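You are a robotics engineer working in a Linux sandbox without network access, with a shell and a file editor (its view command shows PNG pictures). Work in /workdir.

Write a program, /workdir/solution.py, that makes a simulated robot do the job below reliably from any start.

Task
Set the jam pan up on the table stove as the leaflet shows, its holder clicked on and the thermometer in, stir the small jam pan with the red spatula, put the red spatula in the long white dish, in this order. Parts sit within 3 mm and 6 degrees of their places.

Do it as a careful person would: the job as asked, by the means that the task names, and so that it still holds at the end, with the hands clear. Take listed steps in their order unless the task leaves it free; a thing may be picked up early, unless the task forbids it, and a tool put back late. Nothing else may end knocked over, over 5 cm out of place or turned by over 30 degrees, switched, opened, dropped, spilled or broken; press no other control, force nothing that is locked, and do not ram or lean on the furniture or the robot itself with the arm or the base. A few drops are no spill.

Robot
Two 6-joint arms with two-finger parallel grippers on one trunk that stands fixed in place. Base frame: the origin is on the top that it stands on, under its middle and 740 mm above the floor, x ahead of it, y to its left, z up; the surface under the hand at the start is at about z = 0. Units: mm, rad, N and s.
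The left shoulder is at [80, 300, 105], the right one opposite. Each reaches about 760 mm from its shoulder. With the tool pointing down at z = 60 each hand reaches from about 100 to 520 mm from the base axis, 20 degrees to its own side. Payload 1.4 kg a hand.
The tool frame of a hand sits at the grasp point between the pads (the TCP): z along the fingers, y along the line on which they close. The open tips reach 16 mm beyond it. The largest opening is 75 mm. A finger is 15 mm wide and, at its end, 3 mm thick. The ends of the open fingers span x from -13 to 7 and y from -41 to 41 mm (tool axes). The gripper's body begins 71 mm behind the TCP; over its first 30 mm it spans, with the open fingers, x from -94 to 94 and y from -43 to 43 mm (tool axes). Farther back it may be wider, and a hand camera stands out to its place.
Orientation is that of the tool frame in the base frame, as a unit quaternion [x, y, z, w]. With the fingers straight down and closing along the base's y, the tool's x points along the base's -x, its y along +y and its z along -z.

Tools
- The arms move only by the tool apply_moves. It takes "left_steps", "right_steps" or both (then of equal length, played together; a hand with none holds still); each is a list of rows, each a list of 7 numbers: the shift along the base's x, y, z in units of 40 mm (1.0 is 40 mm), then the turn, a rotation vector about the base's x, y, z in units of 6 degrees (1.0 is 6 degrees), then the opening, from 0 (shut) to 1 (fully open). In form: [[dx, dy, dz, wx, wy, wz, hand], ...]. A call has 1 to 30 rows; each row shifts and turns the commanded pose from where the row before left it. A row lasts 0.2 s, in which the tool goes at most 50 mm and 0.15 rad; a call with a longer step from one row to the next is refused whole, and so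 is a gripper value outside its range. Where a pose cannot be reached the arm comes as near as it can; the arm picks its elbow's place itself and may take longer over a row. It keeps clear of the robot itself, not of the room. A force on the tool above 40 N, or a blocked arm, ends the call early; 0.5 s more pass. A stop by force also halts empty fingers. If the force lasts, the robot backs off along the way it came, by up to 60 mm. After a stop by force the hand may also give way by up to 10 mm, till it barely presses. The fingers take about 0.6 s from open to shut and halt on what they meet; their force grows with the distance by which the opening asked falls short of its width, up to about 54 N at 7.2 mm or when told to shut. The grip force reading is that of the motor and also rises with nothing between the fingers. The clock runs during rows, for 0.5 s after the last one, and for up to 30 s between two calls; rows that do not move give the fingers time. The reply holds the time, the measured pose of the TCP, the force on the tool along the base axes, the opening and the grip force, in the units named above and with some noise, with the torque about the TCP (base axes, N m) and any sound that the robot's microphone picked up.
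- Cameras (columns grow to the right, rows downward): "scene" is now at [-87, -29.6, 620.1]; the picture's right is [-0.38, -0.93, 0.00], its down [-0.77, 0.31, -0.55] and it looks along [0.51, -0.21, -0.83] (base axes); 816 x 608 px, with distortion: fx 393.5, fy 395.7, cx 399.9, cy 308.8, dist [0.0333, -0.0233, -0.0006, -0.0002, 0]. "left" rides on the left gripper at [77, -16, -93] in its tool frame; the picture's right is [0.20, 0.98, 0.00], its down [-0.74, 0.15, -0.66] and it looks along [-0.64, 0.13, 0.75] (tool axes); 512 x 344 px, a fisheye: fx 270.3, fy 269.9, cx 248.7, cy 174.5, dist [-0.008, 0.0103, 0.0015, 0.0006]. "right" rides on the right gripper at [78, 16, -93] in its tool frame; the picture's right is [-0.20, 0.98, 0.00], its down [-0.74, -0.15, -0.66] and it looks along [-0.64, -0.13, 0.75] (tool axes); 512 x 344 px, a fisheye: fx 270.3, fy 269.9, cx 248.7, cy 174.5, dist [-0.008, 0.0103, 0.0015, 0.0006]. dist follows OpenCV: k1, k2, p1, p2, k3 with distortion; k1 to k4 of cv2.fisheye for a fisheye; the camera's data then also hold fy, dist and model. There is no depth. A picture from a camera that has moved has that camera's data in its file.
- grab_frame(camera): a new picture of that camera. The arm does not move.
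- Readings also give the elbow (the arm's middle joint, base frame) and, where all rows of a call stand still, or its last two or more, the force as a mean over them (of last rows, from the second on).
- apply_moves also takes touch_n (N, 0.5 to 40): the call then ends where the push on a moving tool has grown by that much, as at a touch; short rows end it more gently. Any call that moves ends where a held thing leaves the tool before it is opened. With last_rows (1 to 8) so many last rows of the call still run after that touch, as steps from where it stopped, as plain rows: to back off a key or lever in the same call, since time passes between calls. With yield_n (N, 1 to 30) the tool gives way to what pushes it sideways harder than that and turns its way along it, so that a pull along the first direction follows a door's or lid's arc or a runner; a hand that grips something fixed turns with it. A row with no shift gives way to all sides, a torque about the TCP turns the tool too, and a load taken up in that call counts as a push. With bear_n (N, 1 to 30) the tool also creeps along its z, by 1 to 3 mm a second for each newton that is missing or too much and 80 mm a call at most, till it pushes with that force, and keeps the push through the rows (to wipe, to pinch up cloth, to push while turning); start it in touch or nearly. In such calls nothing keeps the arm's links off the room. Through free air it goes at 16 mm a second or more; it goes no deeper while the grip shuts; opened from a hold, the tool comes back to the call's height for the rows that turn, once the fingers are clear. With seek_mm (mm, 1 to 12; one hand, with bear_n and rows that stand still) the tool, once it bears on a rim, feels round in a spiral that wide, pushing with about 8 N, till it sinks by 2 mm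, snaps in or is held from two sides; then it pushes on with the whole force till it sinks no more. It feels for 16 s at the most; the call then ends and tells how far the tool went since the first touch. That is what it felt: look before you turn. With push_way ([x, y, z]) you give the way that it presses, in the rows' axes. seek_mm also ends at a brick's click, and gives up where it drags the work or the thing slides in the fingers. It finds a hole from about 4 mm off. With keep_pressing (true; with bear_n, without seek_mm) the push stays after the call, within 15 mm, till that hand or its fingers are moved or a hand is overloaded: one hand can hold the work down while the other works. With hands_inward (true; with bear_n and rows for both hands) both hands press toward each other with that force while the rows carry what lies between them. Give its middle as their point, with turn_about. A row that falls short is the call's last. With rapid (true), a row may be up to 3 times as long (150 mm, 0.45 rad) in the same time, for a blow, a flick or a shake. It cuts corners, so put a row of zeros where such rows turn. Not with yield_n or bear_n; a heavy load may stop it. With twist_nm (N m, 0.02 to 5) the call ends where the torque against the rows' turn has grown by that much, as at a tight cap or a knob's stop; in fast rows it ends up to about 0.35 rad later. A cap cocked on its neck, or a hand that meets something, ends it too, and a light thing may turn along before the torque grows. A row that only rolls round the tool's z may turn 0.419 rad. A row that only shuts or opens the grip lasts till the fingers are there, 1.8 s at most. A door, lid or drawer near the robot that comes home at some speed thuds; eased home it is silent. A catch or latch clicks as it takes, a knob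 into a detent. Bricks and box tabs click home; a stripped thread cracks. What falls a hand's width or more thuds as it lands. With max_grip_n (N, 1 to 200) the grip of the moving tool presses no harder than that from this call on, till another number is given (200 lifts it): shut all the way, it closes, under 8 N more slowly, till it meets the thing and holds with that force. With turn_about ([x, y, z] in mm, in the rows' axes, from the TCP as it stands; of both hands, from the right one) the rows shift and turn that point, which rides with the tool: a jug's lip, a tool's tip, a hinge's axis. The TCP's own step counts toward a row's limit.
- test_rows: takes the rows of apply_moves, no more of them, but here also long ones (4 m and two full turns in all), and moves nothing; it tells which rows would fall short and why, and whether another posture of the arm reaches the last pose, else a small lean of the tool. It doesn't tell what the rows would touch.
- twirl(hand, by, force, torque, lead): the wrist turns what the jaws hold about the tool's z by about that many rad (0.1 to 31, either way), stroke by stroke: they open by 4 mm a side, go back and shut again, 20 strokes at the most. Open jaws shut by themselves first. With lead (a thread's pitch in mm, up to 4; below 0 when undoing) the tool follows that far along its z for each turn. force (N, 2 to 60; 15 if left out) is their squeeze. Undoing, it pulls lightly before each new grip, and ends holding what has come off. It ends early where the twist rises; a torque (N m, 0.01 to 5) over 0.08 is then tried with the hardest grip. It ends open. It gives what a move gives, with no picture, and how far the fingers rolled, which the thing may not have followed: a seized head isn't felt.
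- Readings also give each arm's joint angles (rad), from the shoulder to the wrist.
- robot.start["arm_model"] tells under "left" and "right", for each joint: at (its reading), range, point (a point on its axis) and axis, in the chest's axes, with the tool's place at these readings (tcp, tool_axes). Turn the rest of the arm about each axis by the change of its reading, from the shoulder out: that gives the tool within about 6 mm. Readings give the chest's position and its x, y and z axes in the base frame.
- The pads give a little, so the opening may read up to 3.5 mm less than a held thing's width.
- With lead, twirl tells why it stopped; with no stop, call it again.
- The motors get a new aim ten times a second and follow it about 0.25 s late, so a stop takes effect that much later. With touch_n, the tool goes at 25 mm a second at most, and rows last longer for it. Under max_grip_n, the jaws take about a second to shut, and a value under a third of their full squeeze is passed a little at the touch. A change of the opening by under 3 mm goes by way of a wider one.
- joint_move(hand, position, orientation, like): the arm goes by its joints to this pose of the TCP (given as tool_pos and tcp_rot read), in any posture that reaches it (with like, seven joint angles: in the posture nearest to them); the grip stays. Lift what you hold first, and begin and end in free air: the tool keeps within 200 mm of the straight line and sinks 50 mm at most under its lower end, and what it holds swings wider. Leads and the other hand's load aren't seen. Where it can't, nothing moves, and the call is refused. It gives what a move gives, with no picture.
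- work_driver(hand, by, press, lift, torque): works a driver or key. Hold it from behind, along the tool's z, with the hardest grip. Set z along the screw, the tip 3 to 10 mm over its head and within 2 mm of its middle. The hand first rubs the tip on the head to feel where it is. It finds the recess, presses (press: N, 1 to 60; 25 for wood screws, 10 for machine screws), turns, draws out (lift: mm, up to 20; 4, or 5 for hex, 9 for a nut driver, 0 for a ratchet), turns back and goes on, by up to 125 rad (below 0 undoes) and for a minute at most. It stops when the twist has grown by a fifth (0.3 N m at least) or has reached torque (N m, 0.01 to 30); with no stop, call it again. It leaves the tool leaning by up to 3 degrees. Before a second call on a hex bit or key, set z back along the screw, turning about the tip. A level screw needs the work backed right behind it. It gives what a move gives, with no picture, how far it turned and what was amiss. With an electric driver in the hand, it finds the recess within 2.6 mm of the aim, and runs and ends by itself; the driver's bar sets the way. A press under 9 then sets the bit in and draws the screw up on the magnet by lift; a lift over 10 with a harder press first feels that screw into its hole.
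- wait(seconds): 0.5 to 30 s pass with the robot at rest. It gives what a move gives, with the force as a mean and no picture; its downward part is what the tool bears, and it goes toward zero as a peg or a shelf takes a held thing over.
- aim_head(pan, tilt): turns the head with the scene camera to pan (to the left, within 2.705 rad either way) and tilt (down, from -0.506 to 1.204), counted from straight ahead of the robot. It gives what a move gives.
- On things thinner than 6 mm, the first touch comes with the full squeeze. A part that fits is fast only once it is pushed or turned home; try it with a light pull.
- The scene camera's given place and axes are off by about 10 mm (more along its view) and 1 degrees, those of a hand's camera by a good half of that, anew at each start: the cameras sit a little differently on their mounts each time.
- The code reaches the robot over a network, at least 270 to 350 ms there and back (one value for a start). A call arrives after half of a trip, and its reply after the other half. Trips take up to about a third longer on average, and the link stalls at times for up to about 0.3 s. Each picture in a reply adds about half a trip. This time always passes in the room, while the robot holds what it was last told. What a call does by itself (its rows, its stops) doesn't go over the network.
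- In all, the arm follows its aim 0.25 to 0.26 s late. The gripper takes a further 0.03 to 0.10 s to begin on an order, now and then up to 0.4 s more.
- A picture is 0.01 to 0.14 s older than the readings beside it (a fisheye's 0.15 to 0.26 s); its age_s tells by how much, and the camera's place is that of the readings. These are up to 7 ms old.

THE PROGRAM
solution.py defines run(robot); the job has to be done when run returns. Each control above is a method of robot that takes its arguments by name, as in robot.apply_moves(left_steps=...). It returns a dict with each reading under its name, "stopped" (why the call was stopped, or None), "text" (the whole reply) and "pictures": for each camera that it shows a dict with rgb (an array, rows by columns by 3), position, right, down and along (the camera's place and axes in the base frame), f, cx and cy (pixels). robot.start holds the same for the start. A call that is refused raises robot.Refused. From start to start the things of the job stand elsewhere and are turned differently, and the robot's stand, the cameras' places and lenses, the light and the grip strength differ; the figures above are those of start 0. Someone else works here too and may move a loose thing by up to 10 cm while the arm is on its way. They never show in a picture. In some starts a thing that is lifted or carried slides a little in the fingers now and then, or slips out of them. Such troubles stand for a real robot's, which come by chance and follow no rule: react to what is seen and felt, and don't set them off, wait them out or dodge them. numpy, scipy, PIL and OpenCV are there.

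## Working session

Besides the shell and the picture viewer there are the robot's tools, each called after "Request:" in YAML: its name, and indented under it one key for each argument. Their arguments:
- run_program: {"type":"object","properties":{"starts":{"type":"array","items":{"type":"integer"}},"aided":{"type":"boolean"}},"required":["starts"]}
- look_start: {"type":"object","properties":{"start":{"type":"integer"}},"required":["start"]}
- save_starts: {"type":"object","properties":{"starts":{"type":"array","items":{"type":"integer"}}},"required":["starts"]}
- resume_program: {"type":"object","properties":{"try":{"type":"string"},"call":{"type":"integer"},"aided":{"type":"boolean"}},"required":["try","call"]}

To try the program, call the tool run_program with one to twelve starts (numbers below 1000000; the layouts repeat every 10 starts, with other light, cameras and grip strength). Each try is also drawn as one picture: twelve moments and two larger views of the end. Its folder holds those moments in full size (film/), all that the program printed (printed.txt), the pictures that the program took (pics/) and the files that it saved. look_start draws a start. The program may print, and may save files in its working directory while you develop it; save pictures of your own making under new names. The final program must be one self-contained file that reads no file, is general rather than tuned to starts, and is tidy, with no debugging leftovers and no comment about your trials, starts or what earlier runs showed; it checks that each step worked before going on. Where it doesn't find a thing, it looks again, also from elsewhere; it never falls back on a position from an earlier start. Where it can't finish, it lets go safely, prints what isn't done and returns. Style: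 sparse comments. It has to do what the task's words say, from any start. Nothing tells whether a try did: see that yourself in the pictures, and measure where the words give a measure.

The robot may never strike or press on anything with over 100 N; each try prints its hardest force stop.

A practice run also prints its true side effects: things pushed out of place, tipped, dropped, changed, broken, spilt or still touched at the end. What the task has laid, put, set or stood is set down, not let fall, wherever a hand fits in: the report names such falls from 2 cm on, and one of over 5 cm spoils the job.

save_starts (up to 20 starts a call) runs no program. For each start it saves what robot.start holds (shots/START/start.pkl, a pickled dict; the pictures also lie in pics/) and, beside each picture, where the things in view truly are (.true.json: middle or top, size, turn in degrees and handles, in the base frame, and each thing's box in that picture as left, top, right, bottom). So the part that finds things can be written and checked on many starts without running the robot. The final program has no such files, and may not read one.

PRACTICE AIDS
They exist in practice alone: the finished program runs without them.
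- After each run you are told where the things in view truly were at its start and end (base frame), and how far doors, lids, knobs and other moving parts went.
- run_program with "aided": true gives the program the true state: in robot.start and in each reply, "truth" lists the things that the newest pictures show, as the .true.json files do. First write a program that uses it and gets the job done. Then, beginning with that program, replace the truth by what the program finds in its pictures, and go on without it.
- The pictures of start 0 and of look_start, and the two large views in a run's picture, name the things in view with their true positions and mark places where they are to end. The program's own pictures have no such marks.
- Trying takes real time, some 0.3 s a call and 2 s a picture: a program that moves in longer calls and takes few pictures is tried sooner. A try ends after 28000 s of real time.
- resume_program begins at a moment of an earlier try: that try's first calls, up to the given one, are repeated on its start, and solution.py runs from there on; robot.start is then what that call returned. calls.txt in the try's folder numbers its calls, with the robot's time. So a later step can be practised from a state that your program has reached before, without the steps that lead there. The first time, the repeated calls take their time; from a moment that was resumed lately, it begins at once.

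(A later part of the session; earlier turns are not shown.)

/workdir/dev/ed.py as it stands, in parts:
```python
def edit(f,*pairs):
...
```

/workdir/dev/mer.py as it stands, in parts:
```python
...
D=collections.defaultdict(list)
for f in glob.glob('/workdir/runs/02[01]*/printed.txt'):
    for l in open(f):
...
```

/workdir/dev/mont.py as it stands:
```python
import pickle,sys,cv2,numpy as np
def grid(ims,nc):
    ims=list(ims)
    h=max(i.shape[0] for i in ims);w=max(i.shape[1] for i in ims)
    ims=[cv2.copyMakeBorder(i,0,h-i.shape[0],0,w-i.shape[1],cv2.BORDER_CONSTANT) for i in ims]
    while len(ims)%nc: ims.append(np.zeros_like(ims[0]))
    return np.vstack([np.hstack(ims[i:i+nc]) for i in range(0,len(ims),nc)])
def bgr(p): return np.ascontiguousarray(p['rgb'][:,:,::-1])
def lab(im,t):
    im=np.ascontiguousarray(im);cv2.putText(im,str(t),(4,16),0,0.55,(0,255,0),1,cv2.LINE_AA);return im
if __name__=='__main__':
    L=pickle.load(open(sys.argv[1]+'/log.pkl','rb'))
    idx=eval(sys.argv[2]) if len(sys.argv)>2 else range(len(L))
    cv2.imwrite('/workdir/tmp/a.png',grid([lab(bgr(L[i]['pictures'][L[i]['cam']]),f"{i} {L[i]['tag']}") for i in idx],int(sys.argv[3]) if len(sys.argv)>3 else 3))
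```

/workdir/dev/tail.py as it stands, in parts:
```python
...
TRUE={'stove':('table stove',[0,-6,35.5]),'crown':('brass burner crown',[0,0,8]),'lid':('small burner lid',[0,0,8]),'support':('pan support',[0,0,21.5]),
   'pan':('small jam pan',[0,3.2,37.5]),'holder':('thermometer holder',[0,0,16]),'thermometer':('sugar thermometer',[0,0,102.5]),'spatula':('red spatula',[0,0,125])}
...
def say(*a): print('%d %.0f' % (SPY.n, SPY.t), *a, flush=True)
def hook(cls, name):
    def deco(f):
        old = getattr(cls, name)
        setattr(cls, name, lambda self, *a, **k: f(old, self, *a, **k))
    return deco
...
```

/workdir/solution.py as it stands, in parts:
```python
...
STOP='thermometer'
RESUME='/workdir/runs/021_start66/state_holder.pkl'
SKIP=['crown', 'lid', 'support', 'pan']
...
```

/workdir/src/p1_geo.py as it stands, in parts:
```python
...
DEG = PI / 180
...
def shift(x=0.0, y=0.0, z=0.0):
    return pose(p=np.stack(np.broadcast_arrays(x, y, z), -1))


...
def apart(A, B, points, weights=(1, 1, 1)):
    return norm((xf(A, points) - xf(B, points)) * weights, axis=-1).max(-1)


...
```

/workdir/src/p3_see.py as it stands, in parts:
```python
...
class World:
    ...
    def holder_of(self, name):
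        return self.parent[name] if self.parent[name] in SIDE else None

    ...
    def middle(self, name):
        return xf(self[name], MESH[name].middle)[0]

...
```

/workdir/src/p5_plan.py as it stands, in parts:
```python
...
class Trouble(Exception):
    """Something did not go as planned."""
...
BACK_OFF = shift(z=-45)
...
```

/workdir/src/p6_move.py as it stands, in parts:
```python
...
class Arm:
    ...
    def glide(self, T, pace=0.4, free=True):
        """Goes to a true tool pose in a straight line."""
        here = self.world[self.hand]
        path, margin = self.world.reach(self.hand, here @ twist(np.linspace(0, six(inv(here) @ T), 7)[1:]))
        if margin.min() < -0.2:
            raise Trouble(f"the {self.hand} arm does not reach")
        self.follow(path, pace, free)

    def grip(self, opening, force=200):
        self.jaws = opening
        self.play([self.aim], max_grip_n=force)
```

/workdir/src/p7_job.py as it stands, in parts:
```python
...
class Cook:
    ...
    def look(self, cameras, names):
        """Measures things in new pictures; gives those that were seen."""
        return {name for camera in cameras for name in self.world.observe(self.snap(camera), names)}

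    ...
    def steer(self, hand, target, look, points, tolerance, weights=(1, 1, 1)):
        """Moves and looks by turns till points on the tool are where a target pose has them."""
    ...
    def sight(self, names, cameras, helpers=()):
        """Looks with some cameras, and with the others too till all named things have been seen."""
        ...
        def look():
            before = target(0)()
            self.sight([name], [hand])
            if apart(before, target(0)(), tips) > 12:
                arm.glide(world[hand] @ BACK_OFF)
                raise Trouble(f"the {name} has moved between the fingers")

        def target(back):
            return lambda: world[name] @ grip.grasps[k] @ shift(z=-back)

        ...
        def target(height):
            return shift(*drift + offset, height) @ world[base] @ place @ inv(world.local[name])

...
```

```bash
cd /workdir && cat src/p3_see.py
```

```text
# Pictures

# Middle and width of each paint in log lightness and in Lab chroma over lightness.
PAINTS = {
    "black": ([3.1, 0.03, 0.11], [0.6, 0.2, 0.28]), "brass": ([3.9, 0.13, 0.67], [1.0, 0.24, 0.18]),
    "cream": ([4.15, -0.01, 0.18], [0.9, 0.1, 0.15]), "purple": ([3.95, 0.14, -0.02], [0.8, 0.11, 0.22]),
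    "red": ([3.8, 0.76, 0.52], [0.9, 0.33, 0.28]), "steel": ([4.1, 0.02, 0.09], [0.8, 0.11, 0.18]),
    "white": ([4.35, 0.0, 0.12], [0.65, 0.09, 0.15])}
Fit = namedtuple("Fit", "T information score borders count share cover centre")


def tone(lab):
    light = np.maximum(lab[..., :1], 0) + 16
    return np.concatenate([np.log(light), lab[..., 1:] / light], -1)


def likeness(tones, middle, width):
    return 1 / (1 + np.sum(((tones - np.float32(middle)) / np.float32(width)) ** 2, -1) ** 2)


def white_balance(pictures):
    """Gains that bring the brightest pale spots of a camera's pictures to a standard off-white."""
    rgb = np.concatenate([cv2.blur(np.float32(picture["rgb"]), (3, 3))[::3, ::3].reshape(-1, 3) for picture in pictures])
    rgb = rgb[(rgb.max(1) < 250) & (rgb.min(1) > 0.62 * rgb.max(1))]
    return np.array([0.74, 0.72, 0.66]) / np.median(rgb[rgb[:, 1] >= np.percentile(rgb[:, 1], 92)], axis=0)


def behind(P, tris):
    """Which points a closed mesh hides; both are given in the camera's frame."""
    a, b, c = tris[:, 0], tris[:, 1], tris[:, 2]
    out = np.zeros(len(P), bool)
    rays = unit(tris.reshape(-1, 3))
    axis = unit(rays.min(0) + rays.max(0))
    widest = (rays @ axis).min()
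    near = unit(P) @ axis >= (widest if widest > 0 else -1)
    if near.any():
        volume = np.sum(a * np.cross(b, c), 1)
        k = volume < -1e-3
        Q = np.float32(P[near] - 0.6 * unit(P[near]))
        u, v, w = (Q @ np.float32(np.cross(m[k], n[k]) / volume[k, None]).T for m, n in ((b, c), (c, a), (a, b)))
        out[near] = ((u >= 0) & (v >= 0) & (w >= 0) & (u + v + w > 1)).any(1)
    return out


def camera_pose(picture):
    axes = np.array([picture["right"], picture["down"], picture["along"]], float).T
    return pose(Rotation.from_matrix(axes).as_matrix(), picture["position"])


class Shot:
    """One picture with its lens, and what of the robot stands in its view."""

    def __init__(self, camera, picture, gains):
        self.camera, self.T, self.q = camera, camera_pose(picture), {}
        rgb = np.float32(picture["rgb"] * gains).clip(0, 1)
        self.lab = cv2.GaussianBlur(cv2.cvtColor(rgb, cv2.COLOR_RGB2Lab), (0, 0), 0.6)
        self.f = np.array([picture["f"], picture.get("fy", picture["f"])], float)
        self.c = np.array([picture["cx"], picture["cy"]], float)
        self.k = np.r_[np.asarray(picture.get("dist", []), float), np.zeros(5)][:5]
        self.fisheye = picture.get("model") == "fisheye"
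        self.size = np.array(self.lab.shape[1::-1])
        self.gripper = np.zeros(self.lab.shape[:2], np.uint8)
        self.robot_tris, self.balls = [], np.zeros((0, 4))

    def lens(self, P):
        k = self.k
        if self.fisheye:
            r = np.hypot(P[..., 0], P[..., 1]) + 1e-9
            t = np.arctan2(r, P[..., 2])
            s = np.minimum(t, 1.3) ** 2
            u = P[..., :2] * (t * (1 + s * (k[0] + s * (k[1] + s * (k[2] + s * k[3])))) / r)[..., None]
        else:
            x, y = (P[..., i] / np.maximum(P[..., 2], 1e-3) for i in (0, 1))
            s = np.minimum(x * x + y * y, 2.5)
            g = 1 + s * (k[0] + s * (k[1] + s * k[4]))
            u = np.stack([x * g + 2 * k[2] * x * y + k[3] * (s + 2 * x * x),
                          y * g + 2 * k[3] * x * y + k[2] * (s + 2 * y * y)], -1)
        return u * self.f + self.c

    def inside(self, P, border=4):
        uv = self.lens(P)
        ok = (P[..., 2] > 20) & (uv > border).all(-1) & (uv < self.size - 1 - border).all(-1)
        return ok & (norm(uv - self.c, axis=-1) < (284 - border if self.fisheye else 1.4 * self.f[0]))

    def under_gripper(self, uv):
        u, v = np.moveaxis(np.clip(np.rint(uv), 0, self.size - 1).astype(int), -1, 0)
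        return self.gripper[v, u] > 0

    def under_arm(self, P):
        centres, radii = self.balls[:, :3], self.balls[:, 3] + 6
        along = unit(P) @ centres.T
        return ((np.sum(centres ** 2, 1) - along ** 2 < radii ** 2) & (along > radii)
                & (along < norm(P, axis=-1, keepdims=True))).any(-1)


class Outline:
    """The visible edge points of a mesh at the pose T in the camera's frame."""

    def __init__(self, shot, mesh, T, screens=(), most=500, near=False):
        P, D, N, paints = mesh.edge_points(inv(T)[:3, 3], 2.5 / shot.f[0], most)
        Q = xf(T, P)
        k = np.flatnonzero(~behind(Q, xf(T, mesh.tris)))
        facing = paints[k]
        k = k[shot.inside(Q[k])]
        k = k[~shot.under_arm(Q[k])]
        k = k[~(shot.under_gripper(shot.lens(Q[k])) & ((paints[k] == "black") | (norm(Q[k], axis=1) > 140)))]
        for tris in screens:
            k = k[~behind(Q[k], tris)]
        self.shot, self.count, self.share = shot, len(k), len(k) / max(len(facing), 1)
        self.coats = [paints[k] == coat for coat in mesh.coats]
        self.cover = min(np.sum(paints[k] == coat) / max(np.sum(facing == coat), 1) for coat in mesh.coats)
        self.P, self.paints, self.rim, self.range = P[k], paints[k], N[k].any(1), norm(Q[k], axis=1)
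        self.uv = shot.lens(Q[k])
        slope = np.stack([(shot.lens(Q[k] + 0.01 * axis) - self.uv) / 0.01 for axis in T[:3, :3].T], -1)
        along = unit(np.einsum("ijk,ik->ij", slope, D[k]))
        normal = along[:, ::-1] * [-1, 1]
        g = np.einsum("ij,ijk->ik", normal, slope)
        outward = np.where(np.sum(g * N[k], 1) < 0, -1, 1)[:, None]
        self.along, self.normal, self.J = along, normal * outward, np.c_[g, np.cross(self.P, g)] * outward

    def scan(self, reach):
        """Contrast, likeness to the wanted edge and lightness at each half pixel across each point."""
        at = self.uv[:, None] + np.arange(-reach - 2, reach + 2.1, 0.5)[:, None] * self.normal[:, None]
        a, b, c = (cv2.remap(self.shot.lab, np.float32(at + side * self.along[:, None]), None, cv2.INTER_CUBIC,
                             borderMode=cv2.BORDER_REPLICATE) for side in (-1.2, 0, 1.2))
        lab, askew = (a + b + c) / 3, np.sum((a - c)[:, 4:-4] ** 2, 2)
        contrast = norm(lab[:, 6:-2] + lab[:, 5:-3] - lab[:, 3:-5] - lab[:, 2:-6], axis=2) / 3
        like = self.likeness(lab)
        within, without = like[:, :-8], like[:, 8:]
        match = np.where(self.rim[:, None], within * (1 - 0.4 * without), np.maximum(within, without))
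        contrast[self.shot.under_gripper(at[:, 4:-4]) & (self.range[:, None] > 140)] = 0
        return contrast, contrast ** 2 / (contrast ** 2 + askew + 2.5) * (0.3 + 0.7 * match), lab[..., 0]

    def borders(self):
        """How clearly each main paint ends at the silhouette."""
        at = self.uv[:, None] + np.array([-3, -2, -1, 2.5, 4])[:, None] * self.normal[:, None]
        like = self.likeness(cv2.remap(self.shot.lab, np.float32(at), None, cv2.INTER_LINEAR))
        step = (like[:, :3].max(1) - like[:, 3:].mean(1)).clip(0.03)
        return [step[k].mean() for k in self.rim & self.coats if k.sum() > 0.06 * self.rim.sum()] or [0.03]

    def likeness(self, lab):
        return likeness(tone(lab), *np.moveaxis(np.array([PAINTS[paint] for paint in self.paints])[:, None], 2, 0))

    def offsets(self, width):
        """How far the best nearby edge lies from each point, in pixels, and how good it is."""
        contrast, quality, light = self.scan(5)
        steps = np.arange(-4.5, 4.6, 0.5)
        a, b, c = contrast[:, :-2], contrast[:, 1:-1], contrast[:, 2:]
        quality = quality[:, 1:-1] * ((b >= a) & (b > c))
        best = np.argmax(quality * b ** 0.3 * np.exp(-0.5 * (steps / width) ** 2), 1)
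        a, b, c, quality = (v[np.arange(self.count), best] for v in (a, b, c, quality))
        within, without = (light[np.arange(self.count), best + k] + 16 for k in (1, 9))
        bleed = 0.4 * self.shot.fisheye * (within - without) / (within + without)
        return steps[best] + np.clip(0.25 * (a - c) / np.minimum(a - 2 * b + c, -1e-6), -0.3, 0.3) - bleed, quality


def search(outline, scatter, penalty):
    """The twist, drawn from about scatter, that lays an outline best on the picture's edges."""
    root = np.linalg.cholesky(scatter)
    reach = int(min(3 * norm(outline.J @ root) / outline.count ** 0.5 + 3, 70))
    quality = outline.scan(reach)[1]
    keep = np.arange(0, outline.count, 1 + outline.count // 200)
    quality, J = quality[keep], outline.J[keep]
    mean, rows = np.zeros(6), np.arange(len(keep))[:, None]
    for _ in range(6):
        blur = max(0.5 * norm(J @ root) / len(keep) ** 0.5, 0.5)
        soft = gaussian_filter1d(maximum_filter1d(quality, 2 * int(blur) + 1), blur)
        soft[:, [0, -1]] = soft.mean(1, keepdims=True)
        x = mean + RANDOM.normal(size=(900, 6)) @ root.T
        columns = np.clip(2 * (J @ x.T + reach) + 0.5, 0, 4 * reach).astype(int)
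        best = x[np.argsort(penalty(x) - soft[rows, columns].mean(0))[:40]]
        mean, root = best.mean(0), np.linalg.cholesky(1.2 * np.cov(best.T) + 1e-6 * scatter)
    return mean


def align(trace, T0, cov):
    """Fits a pose near T0 to a picture; trace gives the outline for a pose."""
    T, scatter, prior = T0, cov, np.linalg.inv(cov)
    outline = trace(T)
    while outline.count >= 12 and np.sum(outline.J @ scatter * outline.J) > outline.count:
        x0 = six(inv(T0) @ T)
        T = T @ twist(search(outline, scatter, lambda x: 0.002 * np.sum((x + x0) @ prior * (x + x0), 1)))
        outline, scatter = trace(T), scatter * 0.12
    for width in (2.0, 1.2):
        if outline.count < 12:
            return None
        r, quality = outline.offsets(width)
        sigma = np.hypot(0.4, 0.3 * outline.shot.f[0] / outline.range)
        x0, x = six(inv(T0) @ T), np.zeros(6)
        for _ in range(4):
            agree = 1 / (1 + ((r - outline.J @ x) / (width * sigma)) ** 2)
            weight = quality * agree / sigma ** 2 * 1.2 / outline.count ** 0.5
            information = outline.J.T @ (outline.J * weight[:, None])
            x = np.linalg.solve(information + prior, outline.J.T @ (weight * r) - prior @ x0)
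        score = np.mean(quality * np.exp(-0.5 * ((r - outline.J @ x) / (2 * sigma)) ** 2))
        T = T @ twist(x)
        fit = Fit(T, information, score, outline.borders(), outline.count, outline.share, outline.cover, outline.P.mean(0))
        outline = trace(T) if width > 1.5 else outline
    return fit


# What the robot believes

class World:
    """A tree of frames (cameras, arms, things) whose errors share one Kalman filter."""

    def __init__(self, start):
        names = ["scene camera", *MESH] + [h + part for h in SIDE for part in ("", " base", " joints", " sag", " camera")]
        self.slot = {name: slice(6 * i, 6 * i + 6) for i, name in enumerate(names)}
        self.P = np.zeros((6 * len(names),) * 2)
        self.local, self.parent, self.values = {}, {}, {}
        self.q, self.link_q, self.opening, self.gains = {}, {}, {}, {}
        self.clicked, self.fallen = False, set()
        self.put("scene camera", camera_pose(start["pictures"]["scene"]), spread([8, 8, 14], 0.8))
        for hand in SIDE:
            self.q[hand] = self.link_q[hand] = read_joints(start, hand)
            self.opening[hand] = start[hand + "_opening"]
            for part, mean, deviation in ((" joints", [0, 0.5, 0.5, 0, 0, 0], [0.45, 0.7, 0.7, 2.6, 1.8, 2.6]),
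                                          (" sag", [0, 0.04, 0, 0.3, 0.7, 0.5], [0.01, 0.04, 0.04, 0.2, 0.2, 0.3])):
                self.values[hand + part] = np.radians(mean)
                self.P[self.slot[hand + part], self.slot[hand + part]] = np.diag(np.radians(deviation) ** 2)
            self.put(hand + " base", turn(Y_AXIS, -DEG), spread([11, 3.5, 3], [0.25, 0.5, 0.05]))
            self.put(hand, np.eye(4), TOOL_NOISE, hand + " base")
            self.put(hand + " camera", MOUNT[hand], spread([4, 4, 8], 0.5), hand)

    def put(self, name, local, cov, parent=None):
        s = self.slot[name]
        self.local[name], self.parent[name] = local, parent
        self.P[s], self.P[:, s] = 0, 0
        self.P[s, s] = cov

    def chain(self, name):
        """A frame's pose, and how its twist in the base frame depends on the filter's state."""
        if name is None:
            return np.eye(4), np.zeros((6, len(self.P)))
        T, J = self.chain(self.parent[name])
        if name in SIDE:
            frames = link_frames(name, self.posture(name))
            J[:, self.slot[name + " joints"]] = adjoint(T) @ joint_twists(name, frames)
            J[:, self.slot[name + " sag"]] = J[:, self.slot[name + " joints"]] * own_load(name, self.q[name])
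            T = T @ frames[-1] @ TOOL_OFFSET
        T = T @ self.local[name]
        J[:, self.slot[name]] = adjoint(T)
        return T, J

    def __getitem__(self, name):
        if name in SIDE:
            return self.tool(name, self.posture(name))
        return self[self.parent[name]] @ self.local[name] if name else np.eye(4)

    def bend(self, hand, q):
        """How far the joints truly stand beyond their readings."""
        return self.values[hand + " joints"] + self.values[hand + " sag"] * own_load(hand, q)

    def posture(self, hand):
        return self.link_q[hand] + self.bend(hand, self.q[hand])

    def tool(self, hand, q):
        return self.local[hand + " base"] @ fk(hand, q) @ TOOL_OFFSET @ self.local[hand]

    def reach(self, hand, T):
        """Postures for true tool poses, and their least distance to a limit (below 0: out of reach)."""
        q, room = ik(hand, inv(self.local[hand + " base"]) @ T @ inv(TOOL_OFFSET @ self.local[hand]))
        motors = q - self.values[hand + " joints"]
        return q, np.minimum(np.minimum(motors - Q_LOW, Q_HIGH - motors).min(-1), room / 100)

    def balls(self, hand, q, carried=np.zeros((0, 4))):
        return xf_balls(self.local[hand + " base"], arm_balls(hand, q, carried))

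    def read(self, reply):
        for hand in SIDE:
            self.moved(hand, read_joints(reply, hand))
            self.opening[hand] = reply[hand + "_opening"]
        for sound in re.findall(r"\b(snap|pop)\b", reply["text"]):
            self.clicked = sound == "snap"

    def moved(self, hand, q):
        s, keep = self.slot[hand], np.exp(-np.abs(q - self.q[hand]).max() / 0.5)
        self.q[hand], self.link_q[hand] = q, np.clip(self.link_q[hand], q - BACKLASH, q + BACKLASH)
        self.local[hand] = twist(keep * six(self.local[hand]))
        self.P[s] *= keep
        self.P[:, s] *= keep
        self.P[s, s] += (1 - keep ** 2) * TOOL_NOISE

    def things(self):
        return [name for name in MESH if name in self.local]

    def holder_of(self, name):
        return self.parent[name] if self.parent[name] in SIDE else None

    def riders(self, frame):
        """The things that move with a frame."""
        direct = [name for name in self.things() if self.parent[name] == frame]
        return direct + [name for child in direct for name in self.riders(child)]

    def middle(self, name):
        return xf(self[name], MESH[name].middle)[0]

    def looseness(self, name, mm, degrees):
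        """A thing's own covariance for sliding on what it stands on, or between the fingers."""
        if self.parent[name] in SIDE:
            A, cov = adjoint(inv(self.local[name])), spread([mm, 0.3 * mm, mm], [0.5 * degrees, degrees, 0.5 * degrees])
        else:
            A = adjoint(inv(self[name]) @ pose(p=self.middle(name)))
            height, tilt = np.minimum((7, 7) if name in self.fallen else PARTS[name].slack, (mm, degrees))
            cov = spread([mm, mm, height], [tilt, tilt, degrees])
        return A @ cov @ A.T

    def enter(self, name, T, mm, degrees, parent=None):
        self.put(name, inv(self[parent]) @ T, 0, parent)
        self.loosen(name, mm, degrees)

    def attach(self, name, parent, mm, degrees, spin=0.0):
        """Lets a thing ride on another frame, turned about its own axis by spin."""
        T, H, _ = self.relative(parent, name)
        F = np.eye(len(self.P))
        F[self.slot[name]] = adjoint(turn(UP, -spin)) @ H
        self.local[name], self.parent[name], self.P = T @ turn(UP, spin), parent, F @ self.P @ F.T
        self.loosen(name, mm, degrees)

    def drop(self, name):
        self.attach(name, None, 0, 0)
        self.fallen.add(name)

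    def loosen(self, name, mm, degrees):
        self.P[self.slot[name], self.slot[name]] += self.looseness(name, mm, degrees)

    def relative(self, frame, name):
        """A thing's pose in a frame, how its own twist depends on the state, and that twist's covariance."""
        (A, JA), (B, JB) = self.chain(frame), self.chain(name)
        H = adjoint(inv(B)) @ (JB - JA)
        return inv(A) @ B, H, H @ self.P @ H.T + spread(0.01, 0.001)

    def believe(self, shot, name, fit):
        """Takes in a fit, allowing for its bias along and across the line of sight."""
        ray, bias = (fit.centre if name in LONG else MESH[name].middle) - inv(fit.T)[:3, 3], spread(0, 0.15)
        bias[:3, :3] = 0.013 ** 2 * np.outer(ray, ray) + 0.0008 ** 2 * (ray @ ray) * np.eye(3)
        if name in LONG:
            axis, unseen = unit(np.cross(ray, UP)), 1.1 - fit.share
            for mode in (np.r_[0.08 * ray, 0, 0, 0], 0.2 * np.r_[np.cross(fit.centre, axis), axis]):
                bias += unseen ** 2 * np.outer(mode, mode)
        self.correct(shot.camera, name, fit.T, np.linalg.solve(np.eye(6) + fit.information @ bias, fit.information))

    def correct(self, frame, name, measured, information):
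        for _ in range(3):
            T, H, S = self.relative(frame, name)
            error = six(inv(T) @ measured)
            weight = np.linalg.solve(np.eye(6) + information @ S, information)
            if error @ weight @ error < 30:
                break
            self.loosen(name, max(norm(error[:3]), 1), max(norm(error[3:]) / DEG, 1))
        gain = self.P @ H.T @ weight
        self.P -= gain @ H @ self.P
        self.P = (self.P + self.P.T) / 2
        step = gain @ error
        for key in self.local:
            self.local[key] = self.local[key] @ twist(step[self.slot[key]])
        for key in self.values:
            self.values[key] = self.values[key] + step[self.slot[key]]

    def fingers(self, hand):
        return {side: shift(0, side * self.opening[hand] / 2) for side in FINGERS}

    def find_mount(self, hand, pictures):
        """Measures where a hand's camera sits from the outline of its open fingers."""
        mesh = Mesh(*((xf(T, FINGERS[side].tris.reshape(-1, 3)), np.arange(FINGERS[side].tris.size // 3).reshape(-1, 3),
                       "black") for side, T in self.fingers(hand).items()))
        mesh.sharp[:] = False
        cuff, A = Mesh(box(-80, 8, -70, 70, -130, -44, "black")), adjoint(MOUNT[hand])
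        fits = [align(lambda T: Outline(shot, mesh, T, [xf(T, cuff.tris)], 900), inv(MOUNT[hand]),
                      A @ spread([4, 4, 8], 0.4) @ A.T)
                for shot in 2 * [Shot(hand, picture, self.gains[hand]) for picture in pictures]]
        fit = max(filter(None, fits), key=lambda fit: fit.score)
        self.put(hand + " camera", inv(fit.T), spread(0.25, 0.08), hand)

    def shot(self, camera, picture, q=None):
        shot = Shot(camera + " camera", picture, self.gains[camera])
        shot.q = dict(q or self.q)
        self.recall(shot)
        view = inv(shot.T)
        for hand in SIDE:
            tool = view @ self[hand]
            tris = [xf(tool @ T, FINGERS[side].tris) for side, T in self.fingers(hand).items()]
            shot.robot_tris += tris
            balls = xf_balls(view, self.balls(hand, self.posture(hand)))
            shot.balls = np.r_[shot.balls, balls[:10] if hand == camera else balls]
            if hand == camera:
                for corners in np.concatenate(tris + [xf(tool, PALM.tris)]):
                    rim = np.concatenate(np.linspace(corners, np.roll(corners, -1, 0), 8, axis=1))
                    if (rim[:, 2] > 5).any():
                        cv2.fillPoly(shot.gripper, [np.int32(np.rint(shot.lens(rim[rim[:, 2] > 5])))], 1)
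                shot.gripper = cv2.dilate(shot.gripper, np.ones((7, 7), np.uint8))
        return shot

    def recall(self, shot):
        """Goes back to the arms' postures of an earlier picture."""
        for hand in SIDE:
            self.moved(hand, shot.q[hand])
        shot.T = self[shot.camera]
        return shot

    def screens(self, shot, name):
        view = inv(shot.T)
        return shot.robot_tris + [xf(view @ self[other], MESH[other].tris) for other in self.things() if other != name]

    def tracer(self, shot, name):
        screens = self.screens(shot, name)
        return lambda T: Outline(shot, MESH[name], T, screens)

    def measure(self, shot, name, wide=True):
        T, _, S = self.relative(shot.camera, name)
        trace = self.tracer(shot, name)
        fit = align(trace, T, 2 * S + self.looseness(name, 0.7, 0.7))
        hand = self.holder_of(name)
        snug = self.parent[name] in ("pan", "holder") or hand and (
            MESH[name].radius < 50 or name in LONG and shot.camera.startswith(hand))
        if wide and not snug and fit and fit.share > 0.3 and merit(name, fit) < 0.95:
            other = align(trace, T, 2 * S + self.looseness(name, 7, 5))
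            if merit(name, other) > max(merit(name, fit) + 0.13, 0.55) and other.share > 0.3:
                return other
        return fit

    def observe(self, shot, names=None):
        """Corrects the beliefs by a picture, beginning with what shows best; gives the fits that were believed."""
        names, seen = [name for name in dict.fromkeys(names or MESH) if name in self.local], {}
        fits = {name: self.measure(shot, name) for name in names}
        order = sorted((name for name in names if fits[name]), key=lambda name: -evidence(name, fits[name]))
        for name in order:
            fit = self.measure(shot, name) if seen else fits[name]
            T, _, S = self.relative(shot.camera, name)
            doubt = np.trace(S[:3, :3]) ** 0.5
            least, share = (0.4, 0.25) if self.holder_of(name) else (np.interp(doubt, (3, 6), (0.42, 0.55)), 0.45)
            if merit(name, fit) > least and fit.share > min(0.15 + 2 * doubt / MESH[name].radius, share):
                self.loosen(name, 0.1, 0.1)
                self.believe(shot, name, fit)
                seen[name], shot.T = fit, self[shot.camera]
        return seen


def merit(name, fit, pool=gmean):
    """How well a fit matches; about 1 where the thing truly is."""
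    return fit.score * pool(fit.borders) ** 0.35 / PARTS[name].clarity if fit else 0.0


def evidence(name, fit):
    return (merit(name, fit) - 0.5) * (fit.count * fit.share) ** 0.5
```

```bash
cd /workdir/dev && cat y.py | head -40; cat lib.py | head -70
```

```text
"""y.py run/i ... : whole pictures with the prior belief drawn"""
from lib import *
ims=[]
for a in sys.argv[1:]:
    if '/' in a: run,a=a.split('/')
    W,sh,o=replay(run,int(a));im=overlay(W,sh,1,(o.get('names') or list(W.things()))[:2]+W.riders('left')+W.riders('right'))
    if sh.fisheye: im=np.ascontiguousarray(im[::-1,::-1])
    else: im=np.ascontiguousarray(im[40:384,150:662])
    ims.append(label(im,run[-2:]+'/'+a))
while len(ims)%3 and len(ims)>3: ims.append(0*ims[0])
show(np.vstack([np.hstack(ims[i:i+3]) for i in range(0,len(ims),3)]))
import os
os.environ['OMP_NUM_THREADS']='1';os.environ['OPENBLAS_NUM_THREADS']='1'
import glob,pickle,sys,time,json
for f in sorted(glob.glob('/workdir/src/p*.py')): exec(compile(open(f).read(),f,'exec'))
from mont import grid,bgr,lab as label
cv2.setNumThreads(1)
np.set_printoptions(precision=2,suppress=True,linewidth=190)
TRUE={'stove':('table stove',[0,-6,35.5]),'crown':('brass burner crown',[0,0,8]),'lid':('small burner lid',[0,0,8]),'support':('pan support',[0,0,21.5]),
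   'pan':('small jam pan',[0,3.2,37.5]),'holder':('thermometer holder',[0,0,16]),'thermometer':('sugar thermometer',[0,0,102.5]),'spatula':('red spatula',[0,0,125]),
   'tool board':('tool board',[0,0,20]),'pan board':('pan board',[0,0,5]),'dish':('stove dish',[0,0,4])}
def truth_poses(tr):
    tr={t['name']:t for t in tr};out={}
    for n,(name,c) in TRUE.items():
        if name not in tr: continue
        t=tr[name]
        if n=='dish': out[n]=shift(*t['top'][:2])@turn(UP,t['yaw']*DEG);continue
        p=np.array(t['centre'],float);p[2]=np.mean(t['foot_top_z'])
        R=rot([0,0,(t['yaw']+45*(n=='support'))*DEG])@rot([t['tilt']*DEG*(1 if n=='holder' else -1),0,0])
        out[n]=pose(R,p-R@c)
    return out
def sixd(T): return six(T)*[1,1,1,1/DEG,1/DEG,1/DEG]
def rgb_of(shot): return (255*np.clip(cv2.cvtColor(shot.lab,cv2.COLOR_Lab2BGR),0,1)**.7).astype(np.uint8)
def overlay(W,shot,k=2,names=None):
    im=cv2.resize(rgb_of(shot),None,fx=k,fy=k,interpolation=cv2.INTER_CUBIC)
    for n in names or W.things():
        o=W.tracer(shot,n)(W.relative(shot.camera,n)[0])
        for u in (o.uv+.5)*k-.5: cv2.circle(im,tuple((u*16).astype(int)),8,(0,255,0),-1,cv2.LINE_AA,4)
    return im
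def closeup(shot,T,o,P,rad,size=380):
    X=xf(T,np.array([P],float))[0];uv=shot.lens(X);r=rad*shot.f[0]/norm(X)
    k=size/(2*r)*(-1 if shot.fisheye else 1);A=np.array([[k,0,size/2-k*uv[0]],[0,k,size/2-k*uv[1]]])
    im=cv2.warpAffine(rgb_of(shot),A,(size,size),flags=cv2.INTER_CUBIC)
    for u in (o.uv if o else []): cv2.circle(im,tuple(((A[:,:2]@u+A[:,2])*16).astype(int)),12,(0,255,0),-1,cv2.LINE_AA,4)
    return im
def show(im,name='a'): cv2.imwrite(f'/workdir/tmp/{name}.png',im)
def load(run):
    L=pickle.load(open(f'/workdir/runs/{run}/log.pkl','rb'))
    st=int(run.split('start')[1]);s=pickle.load(open(f'/workdir/shots/{st}/start.pkl','rb'))
    O={}
    for l in L: O.update(truth_poses(l.get('truth',[])))
    return s,L,O
_logs={}
def getlog(run):
    run=glob.glob(f'/workdir/runs/{run}*')[0] if not os.path.exists(f'/workdir/runs/{run}') else f'/workdir/runs/{run}'
    if run not in _logs: _logs.clear();_logs[run]=pickle.load(open(run+'/log.pkl','rb'))
    return _logs[run]
def replay(run,i):
    import copy
    o=getlog(run)['obs'][i];W=World.__new__(World);vars(W).update(copy.deepcopy(o['world']))
    pic=dict(o['pic'],rgb=cv2.imdecode(o['pic']['rgb'],1))
    return W,W.shot(o['cam'],pic,o['q']),o
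def planner_at(run,i):
    W=replay(run,i)[0];P=Planner(W);st=pickle.load(open(glob.glob(f'/workdir/runs/{run}/state_crown.pkl')[0],'rb'));vars(P).update(st[1]);P.map_room();return W,P
```

```bash
cd /workdir/dev && python y.py 023_start66/43 44 45 && cat tail.py | cut -c1-240
```

```text
# ---- development harness ----
import pickle, copy, time, traceback, sys, os
np.set_printoptions(precision=1, suppress=True, linewidth=200)
TRUE={'stove':('table stove',[0,-6,35.5]),'crown':('brass burner crown',[0,0,8]),'lid':('small burner lid',[0,0,8]),'support':('pan support',[0,0,21.5]),
   'pan':('small jam pan',[0,3.2,37.5]),'holder':('thermometer holder',[0,0,16]),'thermometer':('sugar thermometer',[0,0,102.5]),'spatula':('red spatula',[0,0,125])}
def sixd(T): return six(T)*[1,1,1,1/DEG,1/DEG,1/DEG]
class Spy:
    def __init__(s, robot):
        s.r, s.start, s.Refused, s.n, s.t, s.truth = robot, robot.start, robot.Refused, 0, 0, {}
    def __getattr__(s, name):
        def call(**k):
            s.n += 1
            r = getattr(s.r, name)(**k)
            s.t = r.get('time', s.t)
            if name == 'grab_frame':
                s.truth.update({t['name']: t for t in r.get('truth', [])})
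            else:
                s.reply = r
                odd = [l for l in r['text'].split('\n') if l.split(':')[0] not in KNOWN and 'joints allow' not in l and 'mean force' not in l and 'stops so far' not in l]
                if odd or r['stopped']: say('  TEXT', r['stopped'], ' | '.join(odd)[:400])
            return r
        return call
KNOWN = set()
LOG = {'obs': [], 'drive': []}
def say(*a): print('%d %.0f' % (SPY.n, SPY.t), *a, flush=True)
def hook(cls, name):
    def deco(f):
        old = getattr(cls, name)
        setattr(cls, name, lambda self, *a, **k: f(old, self, *a, **k))
    return deco
@hook(World, 'shot')
def _(old, W, camera, picture, q=None):
    LOG['obs'].append(dict(n=SPY.n, cam=camera, world=copy.deepcopy(W), truth=list(SPY.truth.values()), q=q, pic=dict(picture, rgb=cv2.imencode('.png', picture['rgb'])[1])))
    return old(W, camera, picture, q)
@hook(World, 'observe')
def _(old, W, shot, names=None):
    before = {n: W.relative(shot.camera, n)[0] for n in W.things()}
    seen = old(W, shot, names)
    if names and len(names) < 9:
        LOG['obs'][-1]['names'] = list(names)
        say('    see#%d' % (len(LOG['obs']) - 1), shot.camera[:-7], *['%s %.2f/%.2f d%.1f' % (n[:5], merit(n, seen[n]), seen[n].share, apart(before[n], W.relative(shot.camera, n)[0], MESH[n].skin)) if n in seen else n[:5] + ' --' for n in d
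    return seen
@hook(Arm, 'drive')
def _(old, A, postures, free):
    lead = A.lead.copy()
    old(A, postures, free)
    W, h = A.world, A.hand
    say('    go', h[0], len(postures), W[h][:3, 3].round(), 'off', (W[h] - W.tool(h, postures[-1]))[:3, 3], 'F', np.round(SPY.reply[h + '_force']), 'op', W.opening[h])
@hook(Arm, 'grip')
def _(old, A, *a):
    old(A, *a); say('   grip', A.hand, a, A.world.opening[A.hand], SPY.reply[A.hand + '_finger_force'])
@hook(Planner, 'plan')
def _(old, P, name, *a):
    r = old(P, name, *a); say('PLAN', name, r[:3]); return r
@hook(Cook, 'steer')
def _(old, C, hand, target, *a, **k):
    n = SPY.n
    try: return old(C, hand, target, *a, **k)
    finally: say('  steer', SPY.n - n, 'calls', sixd(inv(C.world[hand]) @ target()))
def save_state(C, tag):
    if os.path.exists('state_%s.pkl' % tag): return
    arms = {h: {k: v for k, v in vars(a).items() if k != 'robot'} for h, a in C.arms.items()}
    pickle.dump((C.world.__dict__, {k: v for k, v in vars(C.planner).items() if k in ('first', 'unknown')}, {h: {k: v for k, v in a.items() if k != 'world'} for h, a in arms.items()}, SPY.n, SPY.first), open('state_%s.pkl' % tag, 'wb'))
    say('STATE', tag, 'cpu %.0f' % time.process_time())
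@hook(Cook, 'fit')
def _(old, C, name):
    if name in SKIP: return
    save_state(C, name)
    if name == STOP: raise KeyboardInterrupt
    old(C, name)
for _n in ('stir', 'lay'):
    @hook(Cook, _n)
    def _(old, C, name=_n):
        if name in SKIP: return
        save_state(C, name)
        if name == STOP: raise KeyboardInterrupt
        old(C)
def true_seat(n):
    b = SEATS[n].base
    if TRUE[n][0] not in SPY.truth: return ''
    A, B = SPY.truth[TRUE[n][0]], SPY.truth[TRUE[b][0]]
    d = rot([0, 0, -B['yaw'] * DEG]) @ (np.array(A['centre']) - B['centre'])
    return 'TRUE %s yaw %.0f tilt %.0f' % (d[:2] + TRUE[b][1][:2] - TRUE[n][1][:2] - SEATS[n].poses[0][:2, 3], wrap((A['yaw'] - B['yaw']) * DEG) / DEG, A['tilt']) + ' z %s' % A['foot_top_z']
@hook(Cook, 'seated')
def _(old, C, n, *a):
    r = old(C, n, *a); W, s = C.world, SEATS[n]
    if W.parent[n] == s.base and LOG.get('last') != (n, SPY.n):
        LOG['last'] = n, SPY.n
        e = min((C.misfit(n, p) for p in W[s.base] @ s.poses), key=lambda e: norm(e[3:])); R = W[s.base][:3, :3]
        say(' SEATED', n, r, e[:3] @ R, e[3:] @ R / DEG, true_seat(n))
    return r
@hook(Cook, 'check_pan')
def _(old, C, *a):
    if 'holder' not in SKIP or a: old(C, *a)
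@hook(Cook, 'recover')
def _(old, C, trouble):
    say('TROUBLE', trouble)
    if not isinstance(trouble, Trouble): traceback.print_exception(trouble, file=sys.stdout)
    old(C, trouble)
@hook(Cook, 'search')
def _(old, C, name):
    old(C, name); say('FOUND', name, sixd(C.world[name]))
@hook(Cook, 'survey')
def _(old, C):
    if not RESUME: return old(C)
    w, p, arms, SPY.n, _ = STATE
    vars(C.world).update(w); vars(C.planner).update(p); C.planner.map_room()
    for h in SIDE: vars(C.arms[h]).update(arms[h])
real_run = run
def run(robot):
    global SPY, STATE
    SPY = Spy(robot)
    if RESUME:
        STATE = pickle.load(open(RESUME, 'rb')); SPY.start = STATE[-1]
    SPY.first = SPY.start
    KNOWN.update(SPY.start)
    try: real_run(SPY)
    except KeyboardInterrupt: pass
    except Exception: traceback.print_exc(file=sys.stdout)
    finally:
        for o in LOG['obs']: o['world'] = vars(o['world'])
        pickle.dump(LOG, open('log.pkl', 'wb')); say('END cpu %.0f' % time.process_time()); print(' ' * 2500)
```

View /workdir/tmp/a.png

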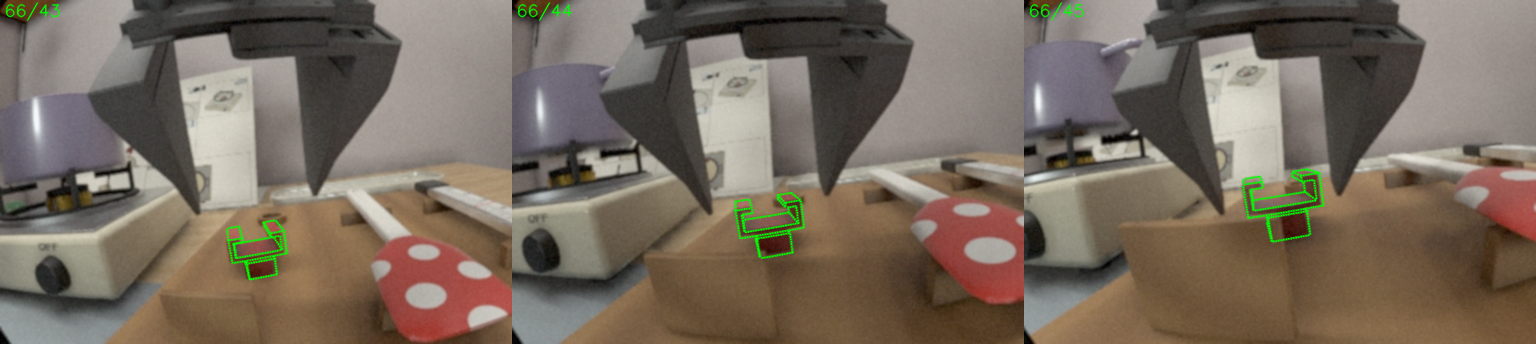

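```bash
cd /workdir && grep -n -B4 -A3 "left the tool" runs/021_*/printed.txt | cut -c1-260 | sed 's#runs/021_##; s#/printed.txt##' | head -60
```

```text
start456780-136-115 215    grip right (0, 200) 4.3 53.7
start456780-137-116 217     go r 5 [388.  66.  93.] off [-4.3 -5.  -5.4] F [ -8.  -6. -10.] op 4.3
start456780-138-117 217     see#47 right pan 0.93/0.75 d3.2
start456780-139-117 217 PLAN pan ('finish', 'right', np.int64(0))
start456780:140:118 221   TEXT stopped in row 13 (right hand): the held thing left the tool; the commanded pose is now the measured one stopped in row 13 (right hand): the held thing left the tool; the commanded pose is now the measured on
start456780:141:118 221 TROUBLE the right arm stopped in row 13 (right hand): the held thing left the tool; the commanded pose is now the measured one
start456780-142-119 222    grip right (0, 200) 0.0 41.0
start456780-143-120 224    grip right (75,) 74.9 0.0
start456780-144-123 224     see#50 scene pan 0.76/0.81 d4.8
--
start57-252-215 389     go r 3 [ 319. -682.   30.] off [-0.3 -0.2 -0.5] F [-0. -1.  1.] op 51.1
start57-253-216 389     see#93 right therm 1.18/1.00 d1.4
start57-254-216 389   steer 2 calls [-0.5 -0.   0.8 -0.2 -0.3 -0.2]
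start57-255-217 392    grip right (0, 25) 27.4 20.6
start57:256:218 395   TEXT stopped in row 6 (right hand): the held thing left the tool; the commanded pose is now the measured one stopped in row 6 (right hand): the held thing left the tool; the commanded pose is now the measured one
start57:257:218 395 TROUBLE the right arm stopped in row 6 (right hand): the held thing left the tool; the commanded pose is now the measured one
start57-258-219 396    grip right (0, 25) 0.0 40.5
start57-259-220 398    grip right (75,) 75.1 0.1
start57-260-223 398     see#96 scene therm --
--
start59-112-97 177     go r 5 [392. 116.  71.] off [0.6 0.3 0.4] F [-4. -6. -2.] op 25.7
start59-113-98 177     see#39 right pan 0.96/0.71 d0.6
start59-114-98 177   steer 3 calls [ 0.4  0.8  0.4 -0.   0.  -0.3]
start59-115-99 179    grip right (0, 200) 4.7 58.9
start59:116:100 181   TEXT stopped in row 7 (right hand): the held thing left the tool; the commanded pose is now the measured one stopped in row 7 (right hand): the held thing left the tool; the commanded pose is now the measured one
start59:117:100 181 TROUBLE the right arm stopped in row 7 (right hand): the held thing left the tool; the commanded pose is now the measured one
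start59-118-101 182    grip right (0, 200) 0.0 45.2
start59-119-102 184    grip right (75,) 75.0 0.2
start59-120-105 184     see#42 scene pan 0.86/0.58 d2.5
--
start59-250-212 361     go r 5 [ 451. -671.   59.] off [-0.9  0.7 -1.6] F [-5.  7. -4.] op 29.4
start59-251-213 361     see#91 right therm 1.17/0.44 d2.2
start59-252-213 361 PLAN thermometer ('pass', 'right', np.int64(86))
start59-253-214 365     go l 10 [390. 174. 120.] off [-3.8  0.8 -2.1] F [0. 0. 2.] op 75.0
start59:254:215 368   TEXT stopped in row 9 (right hand): the held thing left the tool; the commanded pose is now the measured one stopped in row 9 (right hand): the held thing left the tool; the commanded pose is now the measured one
start59:255:215 368 TROUBLE the right arm stopped in row 9 (right hand): the held thing left the tool; the commanded pose is now the measured one
start59-256-216 369    grip right (0, 25) 0.0 25.4
start59-257-217 370    grip right (75,) 74.7 0.1
start59-258-220 370     see#94 scene therm 1.10/0.46 d10.6
```

```bash
cd /workdir/dev && cat ed.py && cat > e.py <<'EOF'
from ed import edit
edit('p7_job',
('''        def look():
            before = target(0)()''','''        def target(back):'''),
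'''        def look(close=False):
            before = target(0)()
            if close:
                self.look([hand], [name])
            else:
                self.sight([name], [hand])
            if apart(before, target(0)(), tips) > 12:
                arm.glide(world[hand] @ BACK_OFF)
                raise Trouble(f"the {name} has moved between the fingers")

''',
'self.steer(hand, target(0), look, tips, 1.2)','self.steer(hand, target(0), partial(look, True), tips, 1.2)')
EOF
python e.py; sed -n '/def take/,/def release/p' ../src/p7_job.py | head -32; cat o1 | tail -4
```

```text
def edit(f,*pairs):
    f='/workdir/src/'+f.replace('.py','')+'.py';s=open(f).read()
    for a,b in zip(pairs[::2],pairs[1::2]):
        if isinstance(a,tuple):
            i=s.index(a[0]);j=s.index(a[1],i) if a[1] else len(s);s=s[:i]+b+s[j:]
        else:
            assert s.count(a)==1,(s.count(a),a);s=s.replace(a,b)
    open(f,'w').write(s)
    def take(self, name, hand, k):
        world, arm, grip = self.world, self.arms[hand], GRIPS[name]
        giver, tips = world.holder_of(name), np.array([(0, -20, 12), (0, 20, 12)])

        def look(close=False):
            before = target(0)()
            if close:
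                self.look([hand], [name])
            else:
                self.sight([name], [hand])
            if apart(before, target(0)(), tips) > 12:
                arm.glide(world[hand] @ BACK_OFF)
                raise Trouble(f"the {name} has moved between the fingers")

        def target(back):
            return lambda: world[name] @ grip.grasps[k] @ shift(z=-back)

        arm.jaws = min(grip.widths[k] + 22, 75)
        self.approach(hand, target(55)())
        self.sight([name], [hand])
        if apart(world[hand], target(55)(), tips) > 30:
            return
        self.steer(hand, target(25), look, tips, 2.5)
        self.steer(hand, target(0), partial(look, True), tips, 1.2)
        arm.grip(0, grip.force)
        if abs(world.opening[hand] + 0.5 - grip.widths[k]) > 4.5 or world.opening[hand] < EMPTY:
            self.release(hand, grip.opening)
            raise Lost(name)
        world.attach(name, hand, 1.5, 2)
        world.fallen.discard(name)
        if giver:
            self.release(giver)
021_start34561 50s
021_start456780 52s
021_start53 62s
021_start57 47s
```

```bash
cd /workdir/dev && cat > x_drop.py <<'EOF'
DROPS=dict(DROPS)
@hook(Cook,'take')
def _(old,C,name,hand,k):
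    W=C.world;free=not W.holder_of(name);old(C,name,hand,k)
    if free and W.holder_of(name) and DROPS.get(name,0)>0:
        XR=np.random.default_rng(int(abs(W.q[hand]).sum()*1e5))
        DROPS[name]-=1;A=C.arms[hand];far=XR.random()<.6 and name!='pan'
        A.glide(shift(*XR.normal(0,25,2)*far,XR.uniform(-5,10)+25*far)@W[hand],.5)
        A.grip(W.opening[hand]+6);raise Trouble('INJECTED '+name)
@hook(Cook,'search')
def _(old,C,name):
    t0=time.process_time()
    try: old(C,name)
    finally:
        t=SPY.truth.get(TRUE.get(name,[0])[0]);W=C.world
        if t and name in W.local: say('FOUND?',W.middle(name).round(),'tilt %.0f'%(np.arccos(W[name][2,2]*.9999)/DEG),'TRUE',t['centre'],t['yaw'],t['tilt'],t['foot_top_z'],'cpu %.0f'%(time.process_time()-t0))
EOF
cd .. && python dev/mk.py drops=crown:1,lid:1,support:1,holder:1,thermometer:2,spatula:2; cat dev/mk.py; sleep 100; cat dev/o1 | tail -3
```

```text
2048 lines
"""mk.py [stop=NAME] [resume=RUN:NAME] | final"""
import sys,glob
src=''.join(open(f).read() for f in sorted(glob.glob('/workdir/src/p*.py')))
a=dict(x.split('=') for x in sys.argv[1:] if '=' in x)
if 'final' not in sys.argv:
    order=['crown','lid','support','pan','holder','thermometer','stir','lay']
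    res,skip=None,[]
    if 'resume' in a:
        r,n=a['resume'].split(':');res=f'/workdir/runs/{r}/state_{n}.pkl';skip=order[:order.index(n)]
        import pickle;print('call',pickle.load(open(res,'rb'))[3])
    src+=open('/workdir/dev/tail.py').read()+f"STOP={a.get('stop')!r}\nRESUME={res!r}\nSKIP={skip!r}\n"
    if 'drops' in a: a['extra']='x_drop.py';src+='DROPS=%r\n'%[(x.split(':')[0],int(x.split(':')[1])) for x in a['drops'].split(',')]
    if 'extra' in a: src+=open('/workdir/dev/'+a['extra']).read()
compile(src,'s','exec');open('/workdir/solution.py','w').write(src);print(src.count('\n'),'lines')
021_start57 47s
021_start59 46s thermometer MISSING
021_start66 47s
```

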